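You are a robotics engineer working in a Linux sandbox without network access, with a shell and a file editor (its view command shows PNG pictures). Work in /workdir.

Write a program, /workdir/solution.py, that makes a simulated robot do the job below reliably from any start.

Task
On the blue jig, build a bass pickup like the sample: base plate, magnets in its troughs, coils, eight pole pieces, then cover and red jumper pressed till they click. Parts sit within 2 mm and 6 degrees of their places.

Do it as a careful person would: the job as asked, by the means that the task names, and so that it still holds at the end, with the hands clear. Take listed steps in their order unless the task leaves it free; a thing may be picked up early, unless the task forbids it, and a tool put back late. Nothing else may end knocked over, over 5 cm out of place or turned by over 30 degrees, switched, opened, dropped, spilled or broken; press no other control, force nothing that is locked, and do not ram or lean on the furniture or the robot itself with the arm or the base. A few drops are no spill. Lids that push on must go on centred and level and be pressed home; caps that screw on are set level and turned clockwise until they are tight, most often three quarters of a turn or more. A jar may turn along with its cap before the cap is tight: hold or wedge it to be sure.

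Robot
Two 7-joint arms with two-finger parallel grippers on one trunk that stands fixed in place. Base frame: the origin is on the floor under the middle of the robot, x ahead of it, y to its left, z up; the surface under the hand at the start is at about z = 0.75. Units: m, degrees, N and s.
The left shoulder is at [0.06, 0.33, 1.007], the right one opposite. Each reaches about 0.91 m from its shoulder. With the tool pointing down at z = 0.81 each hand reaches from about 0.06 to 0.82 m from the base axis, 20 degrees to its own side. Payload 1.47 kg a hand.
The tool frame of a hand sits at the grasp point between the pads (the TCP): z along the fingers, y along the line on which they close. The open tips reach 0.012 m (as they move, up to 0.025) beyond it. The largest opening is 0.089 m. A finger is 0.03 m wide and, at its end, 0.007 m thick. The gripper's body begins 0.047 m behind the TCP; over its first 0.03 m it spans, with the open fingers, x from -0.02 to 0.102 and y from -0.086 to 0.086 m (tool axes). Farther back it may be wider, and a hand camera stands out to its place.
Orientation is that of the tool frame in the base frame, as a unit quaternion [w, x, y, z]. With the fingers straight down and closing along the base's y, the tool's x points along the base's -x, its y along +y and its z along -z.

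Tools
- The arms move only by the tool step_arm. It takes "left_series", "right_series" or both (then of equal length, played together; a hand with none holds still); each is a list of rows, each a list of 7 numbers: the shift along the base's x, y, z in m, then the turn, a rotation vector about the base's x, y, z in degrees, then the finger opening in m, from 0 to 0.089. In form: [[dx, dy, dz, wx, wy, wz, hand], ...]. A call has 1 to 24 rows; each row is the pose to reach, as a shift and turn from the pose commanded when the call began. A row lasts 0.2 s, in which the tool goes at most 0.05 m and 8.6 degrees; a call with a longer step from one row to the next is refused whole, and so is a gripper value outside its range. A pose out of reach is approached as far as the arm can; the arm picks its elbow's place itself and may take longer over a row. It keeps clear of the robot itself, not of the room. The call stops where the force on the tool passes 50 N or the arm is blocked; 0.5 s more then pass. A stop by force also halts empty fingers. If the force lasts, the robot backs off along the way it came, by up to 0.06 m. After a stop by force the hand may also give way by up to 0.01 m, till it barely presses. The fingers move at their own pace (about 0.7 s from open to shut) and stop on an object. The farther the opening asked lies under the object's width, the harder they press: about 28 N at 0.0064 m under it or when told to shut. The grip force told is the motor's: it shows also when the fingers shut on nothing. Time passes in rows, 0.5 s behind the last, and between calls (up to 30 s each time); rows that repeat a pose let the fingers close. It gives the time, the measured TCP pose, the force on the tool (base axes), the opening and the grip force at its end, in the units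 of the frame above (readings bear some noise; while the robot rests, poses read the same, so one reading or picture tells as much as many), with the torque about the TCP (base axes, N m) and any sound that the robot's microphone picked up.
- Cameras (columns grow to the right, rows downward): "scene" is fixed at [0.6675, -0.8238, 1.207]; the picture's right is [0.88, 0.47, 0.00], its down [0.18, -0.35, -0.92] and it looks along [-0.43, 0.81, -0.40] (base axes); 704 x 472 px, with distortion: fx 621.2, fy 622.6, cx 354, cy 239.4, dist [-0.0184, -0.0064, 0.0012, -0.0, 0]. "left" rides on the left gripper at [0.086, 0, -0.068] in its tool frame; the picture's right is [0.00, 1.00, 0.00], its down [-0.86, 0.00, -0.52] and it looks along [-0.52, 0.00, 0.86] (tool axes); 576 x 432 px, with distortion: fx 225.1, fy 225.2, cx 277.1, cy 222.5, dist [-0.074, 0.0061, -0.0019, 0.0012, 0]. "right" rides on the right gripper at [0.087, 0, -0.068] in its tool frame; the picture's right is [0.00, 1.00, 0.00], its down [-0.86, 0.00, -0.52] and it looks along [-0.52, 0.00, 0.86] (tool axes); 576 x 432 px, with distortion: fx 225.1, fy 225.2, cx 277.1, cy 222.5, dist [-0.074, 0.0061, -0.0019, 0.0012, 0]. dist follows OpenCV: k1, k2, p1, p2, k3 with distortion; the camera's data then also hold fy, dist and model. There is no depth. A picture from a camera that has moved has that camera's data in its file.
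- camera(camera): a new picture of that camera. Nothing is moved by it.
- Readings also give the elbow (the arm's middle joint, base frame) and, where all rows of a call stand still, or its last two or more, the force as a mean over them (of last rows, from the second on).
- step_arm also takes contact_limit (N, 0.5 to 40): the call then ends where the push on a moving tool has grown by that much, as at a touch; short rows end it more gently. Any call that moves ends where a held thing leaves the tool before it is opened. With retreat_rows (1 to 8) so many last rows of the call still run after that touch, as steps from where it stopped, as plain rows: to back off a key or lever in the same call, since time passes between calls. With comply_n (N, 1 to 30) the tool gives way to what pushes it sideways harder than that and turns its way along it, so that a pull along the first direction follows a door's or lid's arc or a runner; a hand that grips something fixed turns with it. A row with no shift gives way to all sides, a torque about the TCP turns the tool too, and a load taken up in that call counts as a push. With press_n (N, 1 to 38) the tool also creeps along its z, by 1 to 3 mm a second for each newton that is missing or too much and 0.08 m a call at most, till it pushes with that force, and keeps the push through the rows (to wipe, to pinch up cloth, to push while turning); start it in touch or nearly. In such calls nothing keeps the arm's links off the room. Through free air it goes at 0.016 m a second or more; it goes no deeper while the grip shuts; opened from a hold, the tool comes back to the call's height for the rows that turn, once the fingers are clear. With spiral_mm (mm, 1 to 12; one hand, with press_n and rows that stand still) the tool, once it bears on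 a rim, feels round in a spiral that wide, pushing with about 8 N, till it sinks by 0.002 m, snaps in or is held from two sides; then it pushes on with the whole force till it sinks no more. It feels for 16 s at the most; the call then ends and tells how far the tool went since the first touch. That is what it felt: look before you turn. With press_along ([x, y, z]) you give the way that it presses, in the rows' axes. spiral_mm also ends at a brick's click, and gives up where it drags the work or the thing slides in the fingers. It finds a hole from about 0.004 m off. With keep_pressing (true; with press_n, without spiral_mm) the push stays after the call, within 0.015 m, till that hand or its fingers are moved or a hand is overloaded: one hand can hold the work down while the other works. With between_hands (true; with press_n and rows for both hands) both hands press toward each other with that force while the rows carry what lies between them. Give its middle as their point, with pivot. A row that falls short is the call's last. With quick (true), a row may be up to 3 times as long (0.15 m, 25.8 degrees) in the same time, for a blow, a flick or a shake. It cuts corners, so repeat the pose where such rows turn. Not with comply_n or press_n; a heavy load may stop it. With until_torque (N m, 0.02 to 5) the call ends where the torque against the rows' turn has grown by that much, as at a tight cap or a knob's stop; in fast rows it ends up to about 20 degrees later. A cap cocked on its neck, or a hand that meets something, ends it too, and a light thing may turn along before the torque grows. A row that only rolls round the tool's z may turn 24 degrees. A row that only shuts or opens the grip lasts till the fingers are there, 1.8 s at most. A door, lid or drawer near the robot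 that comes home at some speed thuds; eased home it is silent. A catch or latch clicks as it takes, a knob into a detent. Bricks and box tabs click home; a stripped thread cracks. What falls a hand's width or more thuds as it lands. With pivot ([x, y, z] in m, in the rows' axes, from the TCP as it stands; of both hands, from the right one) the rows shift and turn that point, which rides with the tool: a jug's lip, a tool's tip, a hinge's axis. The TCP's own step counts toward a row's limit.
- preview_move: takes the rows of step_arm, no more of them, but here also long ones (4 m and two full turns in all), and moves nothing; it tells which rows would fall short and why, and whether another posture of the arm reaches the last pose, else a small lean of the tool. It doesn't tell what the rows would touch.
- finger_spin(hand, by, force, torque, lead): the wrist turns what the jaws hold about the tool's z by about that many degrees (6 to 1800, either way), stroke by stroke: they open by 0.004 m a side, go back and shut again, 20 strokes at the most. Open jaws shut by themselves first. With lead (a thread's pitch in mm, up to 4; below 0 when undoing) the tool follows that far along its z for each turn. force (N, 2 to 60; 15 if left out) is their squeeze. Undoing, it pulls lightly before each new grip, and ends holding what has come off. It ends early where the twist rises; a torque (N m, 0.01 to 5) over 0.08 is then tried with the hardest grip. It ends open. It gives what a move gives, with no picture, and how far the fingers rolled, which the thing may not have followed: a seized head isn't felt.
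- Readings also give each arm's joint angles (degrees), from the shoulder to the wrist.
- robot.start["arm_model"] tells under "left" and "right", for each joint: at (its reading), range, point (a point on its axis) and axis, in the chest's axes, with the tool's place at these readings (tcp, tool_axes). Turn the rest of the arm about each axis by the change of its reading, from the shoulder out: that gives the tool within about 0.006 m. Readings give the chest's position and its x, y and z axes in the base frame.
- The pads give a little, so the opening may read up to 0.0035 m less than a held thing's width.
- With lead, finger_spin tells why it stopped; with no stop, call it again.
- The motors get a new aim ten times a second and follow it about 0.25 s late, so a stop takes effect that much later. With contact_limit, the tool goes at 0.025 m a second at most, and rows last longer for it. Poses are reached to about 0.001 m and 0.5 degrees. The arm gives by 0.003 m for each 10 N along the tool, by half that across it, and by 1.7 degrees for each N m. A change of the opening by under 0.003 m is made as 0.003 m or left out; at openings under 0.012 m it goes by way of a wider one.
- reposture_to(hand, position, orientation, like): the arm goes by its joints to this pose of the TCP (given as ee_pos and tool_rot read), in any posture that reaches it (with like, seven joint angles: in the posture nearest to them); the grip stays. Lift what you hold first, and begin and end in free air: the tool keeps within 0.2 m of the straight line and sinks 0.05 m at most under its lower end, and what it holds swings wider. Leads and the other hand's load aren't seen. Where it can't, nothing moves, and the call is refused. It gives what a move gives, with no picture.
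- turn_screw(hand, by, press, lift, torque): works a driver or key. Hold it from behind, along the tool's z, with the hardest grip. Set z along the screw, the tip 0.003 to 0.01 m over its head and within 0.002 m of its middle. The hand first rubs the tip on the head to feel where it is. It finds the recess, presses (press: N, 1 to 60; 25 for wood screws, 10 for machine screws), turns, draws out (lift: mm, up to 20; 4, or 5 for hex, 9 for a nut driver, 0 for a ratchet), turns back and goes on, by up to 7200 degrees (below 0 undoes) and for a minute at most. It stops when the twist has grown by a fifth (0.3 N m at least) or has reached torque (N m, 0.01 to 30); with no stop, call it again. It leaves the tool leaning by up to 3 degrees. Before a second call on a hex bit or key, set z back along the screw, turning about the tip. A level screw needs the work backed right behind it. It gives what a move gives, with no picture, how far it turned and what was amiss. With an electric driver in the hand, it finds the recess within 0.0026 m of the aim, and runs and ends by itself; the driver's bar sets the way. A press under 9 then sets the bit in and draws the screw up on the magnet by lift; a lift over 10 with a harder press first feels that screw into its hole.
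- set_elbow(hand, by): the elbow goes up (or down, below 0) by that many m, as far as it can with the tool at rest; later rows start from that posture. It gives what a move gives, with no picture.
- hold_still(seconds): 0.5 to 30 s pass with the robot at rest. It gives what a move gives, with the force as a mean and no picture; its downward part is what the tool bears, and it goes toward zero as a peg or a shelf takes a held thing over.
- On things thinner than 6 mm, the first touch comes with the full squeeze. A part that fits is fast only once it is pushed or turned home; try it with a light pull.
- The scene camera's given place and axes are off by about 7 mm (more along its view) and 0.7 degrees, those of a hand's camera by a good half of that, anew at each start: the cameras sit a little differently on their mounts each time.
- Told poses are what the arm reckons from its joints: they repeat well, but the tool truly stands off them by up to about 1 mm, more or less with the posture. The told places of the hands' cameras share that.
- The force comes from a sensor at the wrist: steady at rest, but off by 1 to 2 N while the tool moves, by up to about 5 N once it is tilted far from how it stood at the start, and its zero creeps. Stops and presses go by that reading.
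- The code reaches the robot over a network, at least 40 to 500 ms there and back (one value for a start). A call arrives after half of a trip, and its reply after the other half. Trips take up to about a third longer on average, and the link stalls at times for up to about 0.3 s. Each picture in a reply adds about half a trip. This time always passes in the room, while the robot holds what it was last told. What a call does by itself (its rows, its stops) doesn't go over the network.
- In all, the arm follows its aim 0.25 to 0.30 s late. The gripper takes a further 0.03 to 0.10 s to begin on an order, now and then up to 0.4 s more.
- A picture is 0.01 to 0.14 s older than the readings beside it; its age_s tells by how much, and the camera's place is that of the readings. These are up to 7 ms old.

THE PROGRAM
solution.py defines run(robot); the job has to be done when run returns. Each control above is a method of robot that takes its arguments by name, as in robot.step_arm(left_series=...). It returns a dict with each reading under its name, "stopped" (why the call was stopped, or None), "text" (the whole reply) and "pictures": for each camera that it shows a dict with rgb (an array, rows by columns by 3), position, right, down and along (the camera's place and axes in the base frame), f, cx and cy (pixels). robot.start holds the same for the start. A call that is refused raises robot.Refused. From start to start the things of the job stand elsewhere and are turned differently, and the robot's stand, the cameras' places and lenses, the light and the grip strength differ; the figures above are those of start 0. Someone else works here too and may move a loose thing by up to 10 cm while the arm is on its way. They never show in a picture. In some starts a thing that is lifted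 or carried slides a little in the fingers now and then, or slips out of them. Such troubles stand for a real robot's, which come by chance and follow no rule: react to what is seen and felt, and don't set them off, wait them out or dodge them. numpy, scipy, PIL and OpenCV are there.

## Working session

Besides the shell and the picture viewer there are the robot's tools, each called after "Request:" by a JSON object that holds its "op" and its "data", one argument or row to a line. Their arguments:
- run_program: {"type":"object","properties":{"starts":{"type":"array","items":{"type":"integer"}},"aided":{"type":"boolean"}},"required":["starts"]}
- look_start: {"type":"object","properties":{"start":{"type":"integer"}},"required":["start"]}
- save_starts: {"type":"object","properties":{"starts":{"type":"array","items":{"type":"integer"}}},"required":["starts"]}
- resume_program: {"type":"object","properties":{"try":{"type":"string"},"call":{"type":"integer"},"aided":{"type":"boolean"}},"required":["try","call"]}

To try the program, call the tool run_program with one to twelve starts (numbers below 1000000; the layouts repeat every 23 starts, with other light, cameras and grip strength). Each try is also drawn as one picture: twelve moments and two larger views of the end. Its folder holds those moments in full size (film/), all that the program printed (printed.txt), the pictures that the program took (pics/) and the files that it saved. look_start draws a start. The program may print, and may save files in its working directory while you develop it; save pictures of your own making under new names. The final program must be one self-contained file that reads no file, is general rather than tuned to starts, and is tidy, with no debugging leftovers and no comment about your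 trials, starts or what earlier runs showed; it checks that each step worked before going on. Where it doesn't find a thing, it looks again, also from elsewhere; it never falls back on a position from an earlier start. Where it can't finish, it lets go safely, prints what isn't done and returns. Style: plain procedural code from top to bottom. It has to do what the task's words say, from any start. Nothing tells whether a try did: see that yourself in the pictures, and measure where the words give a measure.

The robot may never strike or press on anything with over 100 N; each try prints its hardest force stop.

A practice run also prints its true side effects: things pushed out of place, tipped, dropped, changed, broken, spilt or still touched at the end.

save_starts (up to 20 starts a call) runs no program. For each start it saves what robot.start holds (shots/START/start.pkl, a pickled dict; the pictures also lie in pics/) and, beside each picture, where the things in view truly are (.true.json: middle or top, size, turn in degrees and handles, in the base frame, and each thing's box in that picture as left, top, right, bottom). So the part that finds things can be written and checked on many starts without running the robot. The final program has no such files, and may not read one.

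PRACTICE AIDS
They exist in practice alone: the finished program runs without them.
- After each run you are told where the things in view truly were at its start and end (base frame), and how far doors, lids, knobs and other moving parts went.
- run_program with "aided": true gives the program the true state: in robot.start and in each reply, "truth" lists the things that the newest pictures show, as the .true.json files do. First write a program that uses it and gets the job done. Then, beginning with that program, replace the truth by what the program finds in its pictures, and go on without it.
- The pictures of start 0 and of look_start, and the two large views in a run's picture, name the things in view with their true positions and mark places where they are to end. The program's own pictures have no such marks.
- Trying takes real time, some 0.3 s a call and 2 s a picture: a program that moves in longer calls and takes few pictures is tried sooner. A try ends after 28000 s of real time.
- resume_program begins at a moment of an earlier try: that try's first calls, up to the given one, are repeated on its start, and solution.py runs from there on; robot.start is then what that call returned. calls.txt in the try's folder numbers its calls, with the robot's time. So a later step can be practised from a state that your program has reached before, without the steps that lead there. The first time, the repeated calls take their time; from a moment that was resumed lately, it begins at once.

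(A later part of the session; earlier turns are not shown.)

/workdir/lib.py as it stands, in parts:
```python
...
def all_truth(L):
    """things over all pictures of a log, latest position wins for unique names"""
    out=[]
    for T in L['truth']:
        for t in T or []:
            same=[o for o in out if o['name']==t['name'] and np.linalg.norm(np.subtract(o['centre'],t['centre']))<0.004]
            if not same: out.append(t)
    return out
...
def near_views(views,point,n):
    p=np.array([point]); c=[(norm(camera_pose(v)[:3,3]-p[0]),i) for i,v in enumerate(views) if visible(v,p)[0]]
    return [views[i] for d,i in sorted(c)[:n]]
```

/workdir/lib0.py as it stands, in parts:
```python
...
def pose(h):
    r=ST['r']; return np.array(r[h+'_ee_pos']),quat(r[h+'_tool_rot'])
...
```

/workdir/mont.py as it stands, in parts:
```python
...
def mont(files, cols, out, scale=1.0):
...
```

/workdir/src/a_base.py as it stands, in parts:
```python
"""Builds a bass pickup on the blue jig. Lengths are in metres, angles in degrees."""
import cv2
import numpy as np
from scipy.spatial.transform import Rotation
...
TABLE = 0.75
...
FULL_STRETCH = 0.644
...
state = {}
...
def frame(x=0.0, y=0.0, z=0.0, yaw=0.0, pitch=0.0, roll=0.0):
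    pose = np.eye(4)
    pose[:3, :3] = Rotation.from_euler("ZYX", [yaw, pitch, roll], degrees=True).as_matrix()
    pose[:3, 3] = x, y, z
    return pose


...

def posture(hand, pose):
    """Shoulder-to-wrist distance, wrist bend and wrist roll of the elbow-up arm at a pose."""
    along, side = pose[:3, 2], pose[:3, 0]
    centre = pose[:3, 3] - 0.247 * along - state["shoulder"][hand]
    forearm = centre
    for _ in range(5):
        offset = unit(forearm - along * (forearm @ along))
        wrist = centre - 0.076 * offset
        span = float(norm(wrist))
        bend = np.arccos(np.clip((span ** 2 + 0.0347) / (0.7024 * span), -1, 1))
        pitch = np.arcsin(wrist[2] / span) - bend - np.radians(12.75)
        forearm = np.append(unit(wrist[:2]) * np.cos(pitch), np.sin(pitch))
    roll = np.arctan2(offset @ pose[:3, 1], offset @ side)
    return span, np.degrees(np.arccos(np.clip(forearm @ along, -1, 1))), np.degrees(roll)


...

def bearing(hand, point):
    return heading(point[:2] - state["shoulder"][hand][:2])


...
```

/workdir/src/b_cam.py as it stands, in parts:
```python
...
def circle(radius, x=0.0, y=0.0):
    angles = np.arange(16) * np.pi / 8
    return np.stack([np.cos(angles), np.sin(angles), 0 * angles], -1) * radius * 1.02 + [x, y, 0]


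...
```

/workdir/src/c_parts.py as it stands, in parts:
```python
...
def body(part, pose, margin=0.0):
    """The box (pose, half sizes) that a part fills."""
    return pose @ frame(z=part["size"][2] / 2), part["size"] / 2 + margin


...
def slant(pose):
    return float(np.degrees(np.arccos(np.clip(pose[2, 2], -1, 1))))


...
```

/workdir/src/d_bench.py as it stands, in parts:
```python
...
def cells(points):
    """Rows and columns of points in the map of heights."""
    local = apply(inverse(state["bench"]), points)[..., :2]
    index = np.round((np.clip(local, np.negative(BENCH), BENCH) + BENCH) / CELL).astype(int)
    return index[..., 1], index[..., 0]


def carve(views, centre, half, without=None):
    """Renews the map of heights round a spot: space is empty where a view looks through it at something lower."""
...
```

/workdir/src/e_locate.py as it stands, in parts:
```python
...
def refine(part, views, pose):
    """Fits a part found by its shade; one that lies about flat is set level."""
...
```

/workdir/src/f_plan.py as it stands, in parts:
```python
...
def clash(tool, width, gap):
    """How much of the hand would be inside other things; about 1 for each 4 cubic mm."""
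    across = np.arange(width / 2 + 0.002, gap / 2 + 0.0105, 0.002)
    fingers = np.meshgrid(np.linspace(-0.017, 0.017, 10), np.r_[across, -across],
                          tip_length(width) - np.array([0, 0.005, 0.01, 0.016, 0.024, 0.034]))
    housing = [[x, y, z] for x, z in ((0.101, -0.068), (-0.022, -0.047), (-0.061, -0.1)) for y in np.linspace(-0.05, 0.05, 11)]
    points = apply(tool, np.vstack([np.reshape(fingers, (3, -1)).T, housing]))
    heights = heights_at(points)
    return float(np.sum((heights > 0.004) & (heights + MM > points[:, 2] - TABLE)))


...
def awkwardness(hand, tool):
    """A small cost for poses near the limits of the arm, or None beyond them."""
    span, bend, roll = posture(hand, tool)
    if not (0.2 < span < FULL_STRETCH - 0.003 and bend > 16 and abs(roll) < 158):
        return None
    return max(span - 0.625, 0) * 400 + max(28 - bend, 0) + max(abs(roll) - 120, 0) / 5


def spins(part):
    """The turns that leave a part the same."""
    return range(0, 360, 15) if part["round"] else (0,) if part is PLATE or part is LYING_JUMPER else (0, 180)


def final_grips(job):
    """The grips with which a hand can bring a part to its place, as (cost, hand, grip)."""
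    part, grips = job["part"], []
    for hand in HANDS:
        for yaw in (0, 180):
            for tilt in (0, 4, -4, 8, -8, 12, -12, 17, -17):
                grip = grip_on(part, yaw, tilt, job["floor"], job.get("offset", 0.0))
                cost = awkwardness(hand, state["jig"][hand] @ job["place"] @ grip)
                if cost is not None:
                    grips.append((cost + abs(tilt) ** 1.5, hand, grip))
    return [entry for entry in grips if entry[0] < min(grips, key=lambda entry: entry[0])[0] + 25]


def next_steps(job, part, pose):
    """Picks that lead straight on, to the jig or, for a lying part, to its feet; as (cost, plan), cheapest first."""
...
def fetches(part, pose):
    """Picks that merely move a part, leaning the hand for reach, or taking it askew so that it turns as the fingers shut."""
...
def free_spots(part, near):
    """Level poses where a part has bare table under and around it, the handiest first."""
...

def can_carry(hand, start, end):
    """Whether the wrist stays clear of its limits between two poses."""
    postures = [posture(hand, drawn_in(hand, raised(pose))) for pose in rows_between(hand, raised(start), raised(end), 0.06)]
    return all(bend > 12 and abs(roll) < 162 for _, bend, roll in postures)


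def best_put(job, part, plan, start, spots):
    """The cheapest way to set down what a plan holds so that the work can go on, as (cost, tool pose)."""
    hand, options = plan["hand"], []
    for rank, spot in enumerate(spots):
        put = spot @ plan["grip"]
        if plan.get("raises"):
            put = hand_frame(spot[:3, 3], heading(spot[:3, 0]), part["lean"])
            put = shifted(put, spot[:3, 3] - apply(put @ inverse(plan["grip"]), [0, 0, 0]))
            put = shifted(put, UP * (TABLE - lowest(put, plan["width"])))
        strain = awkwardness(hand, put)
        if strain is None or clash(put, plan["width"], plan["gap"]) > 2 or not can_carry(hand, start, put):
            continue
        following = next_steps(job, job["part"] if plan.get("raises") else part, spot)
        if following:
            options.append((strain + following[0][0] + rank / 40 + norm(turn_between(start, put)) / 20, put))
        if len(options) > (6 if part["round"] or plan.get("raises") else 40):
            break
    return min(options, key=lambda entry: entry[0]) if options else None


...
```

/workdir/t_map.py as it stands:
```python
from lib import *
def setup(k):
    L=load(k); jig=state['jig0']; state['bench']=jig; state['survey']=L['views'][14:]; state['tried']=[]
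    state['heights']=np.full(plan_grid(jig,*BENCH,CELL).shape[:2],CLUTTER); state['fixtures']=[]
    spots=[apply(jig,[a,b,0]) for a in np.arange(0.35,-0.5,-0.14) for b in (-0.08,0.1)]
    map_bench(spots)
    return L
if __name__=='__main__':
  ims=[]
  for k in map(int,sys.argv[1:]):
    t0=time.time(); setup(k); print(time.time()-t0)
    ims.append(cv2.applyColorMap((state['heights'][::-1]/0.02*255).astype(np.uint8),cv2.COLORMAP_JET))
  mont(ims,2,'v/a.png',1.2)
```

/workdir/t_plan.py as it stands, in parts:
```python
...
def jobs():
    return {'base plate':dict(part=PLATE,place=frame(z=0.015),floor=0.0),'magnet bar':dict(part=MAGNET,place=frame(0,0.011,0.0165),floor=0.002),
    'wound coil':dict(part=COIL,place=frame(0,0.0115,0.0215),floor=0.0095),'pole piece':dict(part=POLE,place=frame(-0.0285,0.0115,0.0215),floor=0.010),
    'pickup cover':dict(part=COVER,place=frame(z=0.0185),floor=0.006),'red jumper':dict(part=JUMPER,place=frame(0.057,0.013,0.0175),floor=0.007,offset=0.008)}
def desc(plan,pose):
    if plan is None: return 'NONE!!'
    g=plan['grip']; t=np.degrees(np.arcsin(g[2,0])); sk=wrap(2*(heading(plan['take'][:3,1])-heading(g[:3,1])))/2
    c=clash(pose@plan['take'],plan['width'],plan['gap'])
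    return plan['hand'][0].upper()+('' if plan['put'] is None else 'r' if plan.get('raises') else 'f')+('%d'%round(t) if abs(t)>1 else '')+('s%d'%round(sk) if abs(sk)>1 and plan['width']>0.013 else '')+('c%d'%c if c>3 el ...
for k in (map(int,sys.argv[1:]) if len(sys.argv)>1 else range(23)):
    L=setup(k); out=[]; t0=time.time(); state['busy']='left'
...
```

Request:
{"op": "run_program", "data": {
  "starts": [0],
  "aided": true
}}

```text
start 0: the program ran to its end; ended at 251 s after 113 calls; force stops 4, the hardest at 50 N; side effects: amplifier was pushed out of place; picture: runs/012_start0/film.png
truly, at the start (base frame, m): base plate middle [0.387, 0.413, 0.756], turned 81.0 degrees; magnet bar middle [0.432, 0.135, 0.764], turned -92.0 degrees; wound coil middle [0.527, 0.298, 0.756], turned -78.0 degrees; magnet bar middle [0.384, 0.134, 0.764], turned -87.0 degrees; wound coil middle [0.425, 0.241, 0.756], turned -176.0 degrees; pole piece middle [0.305, -0.096, 0.759], turned 104.0 degrees; pole piece middle [0.361, -0.374, 0.759], turned -117.0 degrees; pole piece middle [0.391, 0.06, 0.759], turned -154.0 degrees; pole piece middle [0.652, -0.154, 0.759], turned -129.0 degrees; pole piece middle [0.39, -0.129, 0.759], turned 106.0 degrees; pole piece middle [0.539, -0.091, 0.759], turned 91.0 degrees; pole piece middle [0.356, 0.063, 0.759], turned -21.0 degrees; pole piece middle [0.543, -0.037, 0.759], turned 125.0 degrees; pickup cover middle [0.46, -0.204, 0.759], turned -112.0 degrees; red jumper middle [0.312, 0.076, 0.756], turned 75.0 degrees; cross screwdriver middle [0.595, 0.22, 0.765], turned -97.0 degrees
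truly, at the end (base frame, m): base plate middle [0.387, 0.413, 0.756], turned 81.0 degrees; magnet bar middle [0.432, 0.135, 0.764], turned -92.0 degrees; wound coil middle [0.498, 0.341, 0.756], turned -76.0 degrees; magnet bar middle [0.384, 0.134, 0.764], turned -87.0 degrees; wound coil middle [0.425, 0.241, 0.756], turned -176.0 degrees; pole piece middle [0.305, -0.096, 0.759], turned 104.0 degrees; pole piece middle [0.361, -0.374, 0.759], turned -117.0 degrees; pole piece middle [0.391, 0.06, 0.759], turned -154.0 degrees; pole piece middle [0.652, -0.154, 0.759], turned -129.0 degrees; pole piece middle [0.39, -0.129, 0.759], turned 106.0 degrees; pole piece middle [0.539, -0.091, 0.759], turned 91.0 degrees; pole piece middle [0.356, 0.063, 0.759], turned -21.0 degrees; pole piece middle [0.543, -0.037, 0.759], turned 125.0 degrees; pickup cover middle [0.46, -0.204, 0.759], turned -112.0 degrees; red jumper middle [0.312, 0.076, 0.756], turned 75.0 degrees; cross screwdriver middle [0.595, 0.22, 0.765], turned -97.0 degrees
truly, parts that move: smallest hex key turns from 0 (shut) to 180 (open) degrees: -0 at the start, -0 to -0 on the way, -0 at the end
0.56:15/-0 e2,1 j-15,-0 t2.1 | 0.50:19/-0 e3,1 j-19,0 t2.0 | 0.44:23/-0 e3,1 j-22,2 t2.0
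0 55 0.89:9/-0 e4,1 j10,2 t1.7 | 0.83:8/-0 e1,0 j-8,1 t2.0 | 0.77:18/-0 e2,0 j-18,1 t2.0 | 0.71:1/-180 e2,0 j-26,1 t1.9 | 0.65:8/-180 e2,0 j-33,1 t2.0 | 0.59:14/-180 e2,0 j-39,1 t1.9 | 0.53:18/-180 e2,0 j-46,1 t2.0 | 0.47:21/-180 e2,0 j-52,0 t2.1 | 0.41:22/-180 e1,0 j-59,0 t2.0
20 25 0.81:52/27 e1,0 j52,25 t1.7 | 0.75:36/32 e1,0 j35,26 t2.0 | 0.69:28/37 e1,0 j27,28 t1.9 | 0.63:22/41 e1,0 j20,31 t2.1 | 0.57:18/45 e1,0 j16,36 t2.0 | 0.51:15/48 e1,0 j13,44 t2.0 | 0.45:13/48 e1,0 j14,56 t2.0
20 40 0.85:36/38 e1,0 j33,31 t1.6 | 0.79:22/52 e2,0 j17,34 t1.9 | 0.73:16/61 e1,0 j8,37 t2.1 | 0.67:13/65 e1,0 j1,40 t1.9 | 0.61:12/71 e1,0 j-5,42 t2.1 | 0.55:12/82 e1,0 j-10,42 t1.9 | 0.49:12/95 e1,0 j-13,40 t2.0 | 0.43:12/104 e1,0 j-15,38 t2.1
20 55 0.88:22/53 e1,1 j17,43 t1.5 | 0.82:17/74 e1,0 j-0,47 t2.0 | 0.76:17/97 e1,0 j-10,48 t2.0 | 0.70:18/119 e1,0 j-17,47 t2.0 | 0.64:21/134 e1,0 j-23,46 t2.0 | 0.58:23/143 e1,1 j-29,48 t2.1 | 0.52:26/148 e1,1 j-34,46 t2.1 | 0.46:28/151 e1,1 j-38,44 t2.0 | 0.40:29/151 e1,0 j-41,43 t2.0
45 25 0.78:61/58 e1,0 j60,53 t1.6 | 0.72:46/66 e1,0 j44,56 t2.0 | 0.66:39/71 e0,0 j36,60 t2.0 | 0.60:34/76 e1,0 j31,64 t1.9 | 0.54:31/80 e1,0 j27,71 t2.1 | 0.48:29/84 e1,0 j27,81 t1.9 | 0.42:28/87 e0,0 j30,90 t2.1
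45 40 0.82:53/71 e0,0 j47,62 t1.5 | 0.76:42/84 e1,0 j32,68 t2.0 | 0.70:37/93 e1,0 j25,74 t2.0 | 0.64:34/101 e1,0 j20,80 t2.1 | 0.58:33/107 e0,0 j16,87 t2.0 | 0.52:32/113 e1,0 j14,96 t2.1 | 0.46:32/117 e1,0 j16,105 t1.9 | 0.40:33/119 e0,0 j14,102 t2.0
45 55 0.84:49/86 e1,0 j38,75 t1.6 | 0.78:43/104 e1,0 j24,82 t2.0 | 0.72:42/114 e1,0 j16,88 t2.0 | 0.66:42/123 e1,0 j10,92 t2.0 | 0.60:43/129 e1,0 j6,95 t2.0 | 0.54:44/135 e1,0 j2,97 t1.9 | 0.48:45/139 e1,0 j0,101 t2.0 | 0.42:47/141 e1,0 j1,102 t2.0
90 25 0.71:82/102 e1,0 j80,96 t1.6 | 0.65:68/109 e1,0 j65,99 t1.9 | 0.59:62/114 e2,0 j58,103 t2.0 | 0.53:57/117 e2,0 j53,108 t2.0 | 0.47:54/120 e1,0 j51,114 t2.0 | 0.41:52/123 e1,0 j51,122 t2.0
90 40 0.70:87/109 e1,0 j82,102 t1.6 | 0.64:76/119 e1,0 j68,108 t1.9 | 0.58:70/124 e1,0 j62,113 t2.1 | 0.52:67/129 e1,0 j59,119 t1.9 | 0.46:64/133 e1,0 j58,126 t1.9 | 0.40:63/137 e1,0 j60,134 t2.0
90 55 0.69:93/114 e1,0 j85,107 t1.5 | 0.63:84/126 e1,0 j73,114 t2.0 | 0.57:80/132 e1,0 j68,121 t1.9 | 0.51:78/138 e1,0 j66,127 t2.1 | 0.45:76/142 e1,0 j66,133 t1.9
[[-175.0, 175.0], [-116.0, 118.0], [-175.0, 175.0], [-3.0, 181.0], [-175.0, 175.0], [-95.0, 178.0], [-175.0, 175.0]]
```

```bash
cd /workdir && head -3 runs/012_start0/printed.txt | cut -c1-420; grep -n -i "stop" runs/012_start0/calls.txt | cut -c1-200 | head -5; head -5 runs/012_start0/calls.txt | cut -c1-200
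```

```text
0 25 0.82:49/-0 e14,3 j47,0 t1.8 | 0.76:33/-0 e0,1 j34,0 t1.9 | 0.70:24/-0 e1,1 j25,0 t2.1 | 0.64:18/-0 e0,1 j18,0 t2.0 | 0.58:12/-0 e0,1 j13,0 t2.0 | 0.52:9/-0 e1,1 j10,-0 t2.0 | 0.46:6/0 e0,1 j7,-0 t1.9 | 0.40:6/0 e1,1 j6,-0 t2.0
0 40 0.86:30/-0 e15,2 j28,3 t2.0! | 0.80:13/-0 e2,1 j13,-0 t1.8 | 0.74:3/0 e3,1 j4,-1 t2.1 | 0.68:4/0 e2,1 j-3,-1 t2.0 | 0.62:10/-0 e2,1 j-10,-1 t2.0 | 0.56:15/-0 e2,1 j-15,-0 t2.1 | 0.50:19/-0 e3,1 j-19,0 t2.0 | 0.44:23/-0 e3,1 j-22,2 t2.0
0 55 0.89:9/-0 e4,1 j10,2 t1.7 | 0.83:8/-0 e1,0 j-8,1 t2.0 | 0.77:18/-0 e2,0 j-18,1 t2.0 | 0.71:1/-180 e2,0 j-26,1 t1.9 | 0.65:8/-180 e2,0 j-33,1 t2.0 | 0.59:14/-180 e2,0 j-39,1 t1.9 | 0.53:18/-180 e2,0 j-46,1 t2.0 | 0.47:21/-180 e2,0 j-52,0 t2.1 | 0.41:22/-180 e1,0 j-59,0 t2.0
1 3.9 s reposture_to
2 6.4 s step_arm
3 8.2 s step_arm
4 10.1 s step_arm
5 12.2 s step_arm
```

View /workdir/runs/012_start0/film.png

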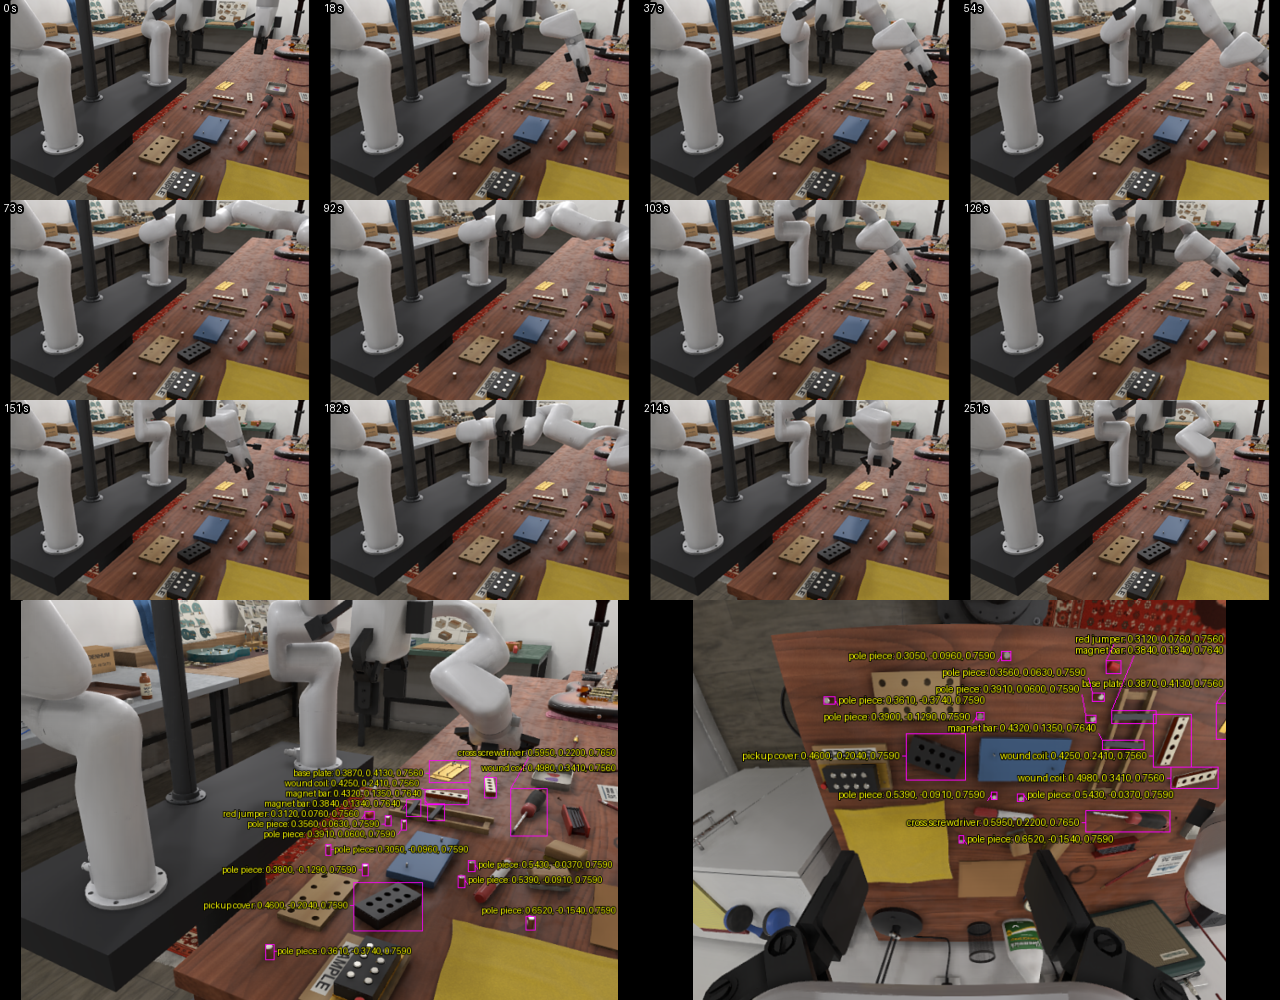

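```bash
cd /workdir
python3 - <<'EOF'
p='/workdir/src/a_base.py'; s=open(p).read()
a=s.index('def posture('); b=s.index('def bearing(')
s=s[:a]+'''def posture(hand, pose):
    """The distance from shoulder to wrist at a pose, and the degrees of roll that the last joint has left."""
    centre = (pose[:3, 3] - 0.247 * pose[:3, 2] - state["shoulder"][hand]) @ pose[:3, :3]
    span = math.hypot(math.hypot(centre[0], centre[1]) - 0.076, centre[2])
    return span, 162 - abs(math.degrees(math.atan2(centre[1], centre[0]))) - 36 * abs(pose[2, 0])


def reachable(hand, pose, spare=0.0):
    span, roll = posture(hand, pose)
    return 0.19 < span < FULL_STRETCH - spare and roll > 0


'''+s[b:]
s=s.replace("import cv2\n","import math\n\nimport cv2\n")
open(p,'w').write(s)
p='/workdir/src/f_plan.py'; s=open(p).read()
a=s.index('    span, bend, roll = posture(hand, tool)'); b=s.index('def spins(')
s=s[:a]+'''    span, roll = posture(hand, tool)
    if not (0.2 < span < FULL_STRETCH - 0.003 and roll > 4):
        return None
    return max(span - 0.625, 0) * 400 + max(40 - roll, 0) / 5


'''+s[b:]
a=s.index('def can_carry('); b=s.index('def best_put(')
s=s[:a]+s[b:]
s=s.replace(" or not can_carry(hand, start, put)","")
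s=s.replace("(-0.061, -0.1)) for y","(-0.061, -0.1), (-0.13, -0.21))\n               for y")
s=s.replace('''    return [entry for entry in grips if entry[0] < min(grips, key=lambda entry: entry[0])[0] + 25]''','''    least = min([cost for cost, _, _ in grips], default=0)
    return [(cost - least, hand, grip) for cost, hand, grip in grips if cost < least + 25]''')
open(p,'w').write(s)
EOF
timeout 550 python3 -m cProfile -s tottime t_plan.py 1 6 13 | head -24 | cut -c1-220
```

```text
1 NONE!! | L L | Lf41c4>L L | Rf10>R4 R L L L R L L | L | Lr55>L 9s
6 Lf10c20>L-12 | L-17 L-17 | Lf10c63>L17 L17 | L12 Rf>L12 L12 Rf>L12 Rf>L12 L12 Rf>L12 L12 | R12 | Lf>Lr55>R4 13s
13 NONE!! | Lf10>R Lf>R | Lf>R Lf10>R | Rf34>R8 R4 R4 R4 R4 R4 R4c29 R4 | R | Lf>Lr55>R 13s
         16534346 function calls (16519660 primitive calls) in 43.942 seconds

   Ordered by: internal time

   ncalls  tottime  percall  cumtime  percall filename:lineno(function)
   129978    8.681    0.000    8.681    0.000 {method 'reduce' of 'numpy.ufunc' objects}
   117878    4.031    0.000    4.047    0.000 a_base.py:49(apply)
   388365    3.978    0.000    5.606    0.000 a_base.py:23(frame)
    44516    2.358    0.000    2.358    0.000 _methods.py:98(_clip)
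     1731    2.018    0.001    2.183    0.001 b_cam.py:20(colours)
    26265    1.725    0.000    7.000    0.000 c_parts.py:58(beyond)
     1725    1.642    0.001    5.383    0.003 b_cam.py:24(share_of)
       21    1.498    0.071   15.881    0.756 f_plan.py:104(free_spots)
   310355    1.315    0.000    1.577    0.000 a_base.py:99(posture)
     7977    1.177    0.000    1.996    0.000 b_cam.py:35(project)
    26084    1.176    0.000    5.807    0.000 d_bench.py:49(cells)
     4437    1.127    0.000    4.512    0.001 b_cam.py:62(visible)
    25997    1.125    0.000   15.680    0.001 d_bench.py:80(heights_at)
   128620    0.652    0.000    0.959    0.000 function_base.py:26(linspace)
     7301    0.606    0.000    8.860    0.001 f_plan.py:62(next_steps)
    25724    0.580    0.000    7.124    0.000 f_plan.py:18(clash)
```

```bash
cd /workdir && sed -i 's/^for k in (map/if __name__=="__main__":\n  pass\nfor k in ([] if __name__!="__main__" else map/' t_plan.py && cat > t_dbg.py <<'EOF'
from t_plan import *
ims=[]
for k in (1,13):
    L=setup(k); state['busy']='left'; T=all_truth(L); state['fixtures']=[(JIG,state['bench'],0.04)]
    job=jobs()['base plate']; job['grips']=final_grips(job)
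    print([(round(c),h,round(np.degrees(np.arcsin(g[2,0])))) for c,h,g in job['grips']])
    t=[t for t in T if t['name']=='base plate'][0]
    pose,sh=refine(PLATE,near_views(L['views'][14:],t['centre'],2),frame(*t['centre'][:2],TABLE+0.006,t['yaw']))
    print(t,pose[:3,3],slant(pose),sh)
    carve(near_views(L['views'],t['centre'],3),pose[:3,3],0.1,without=body(PLATE,pose,0.003))
    F=fetches(PLATE,pose); print(len(F),[(round(c),desc({**p,'put':1},pose)) for c,p in F[:6]])
    S=free_spots(PLATE,pose[:3,3]); print(len(S), sum(bool(next_steps(job,PLATE,s)) for s in S))
    im=cv2.applyColorMap((np.minimum(state['heights']/0.02,1)*255).astype(np.uint8),cv2.COLORMAP_JET)
    for s in S:
        r,c=cells(s[:3,3]); cv2.circle(im,(int(c),int(r)),1,(0,255,0) if next_steps(job,PLATE,s) else (255,255,255),-1)
    ims.append(im[::-1])
mont(ims,2,'v/a.png',1.2)
EOF
python3 t_dbg.py
```

```text
[(0, 'left', 0), (8, 'left', 4), (8, 'left', -4), (23, 'left', 8), (23, 'left', -8), (0, 'left', 0), (8, 'left', 4), (8, 'left', -4), (23, 'left', 8), (23, 'left', -8), (0, 'right', 0), (8, 'right', 4), (8, 'right', -4), (23, 'right', 8), (23, 'right', -8)]
{'name': 'base plate', 'centre': [0.815, 0.139, 0.768], 'size': [0.13, 0.05, 0.012], 'yaw': 130.0, 'tilt': 11, 'foot_top_z': [0.75, 0.786]} [0.8138564  0.14050143 0.76267331] 11.244183889400352 0.993485342019544
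81 [(23, 'Lf34'), (24, 'Lf41'), (28, 'Lf48c4'), (32, 'Lf54c5'), (43, 'Lf41'), (46, 'Lf48')]
1738 0
[(0, 'right', 0), (8, 'right', 4), (10, 'right', -4), (23, 'right', 8)]
{'name': 'base plate', 'centre': [0.883, 0.236, 0.763], 'size': [0.13, 0.05, 0.012], 'yaw': 157.0, 'tilt': 8, 'foot_top_z': [0.75, 0.776]} [0.88457633 0.23627121 0.75878593] 8.17730784359113 0.9205298013245033
79 [(20, 'Lf41'), (22, 'Lf34'), (24, 'Lf48'), (27, 'Lf54'), (40, 'Lf34'), (43, 'Lf41')]
2460 0
```

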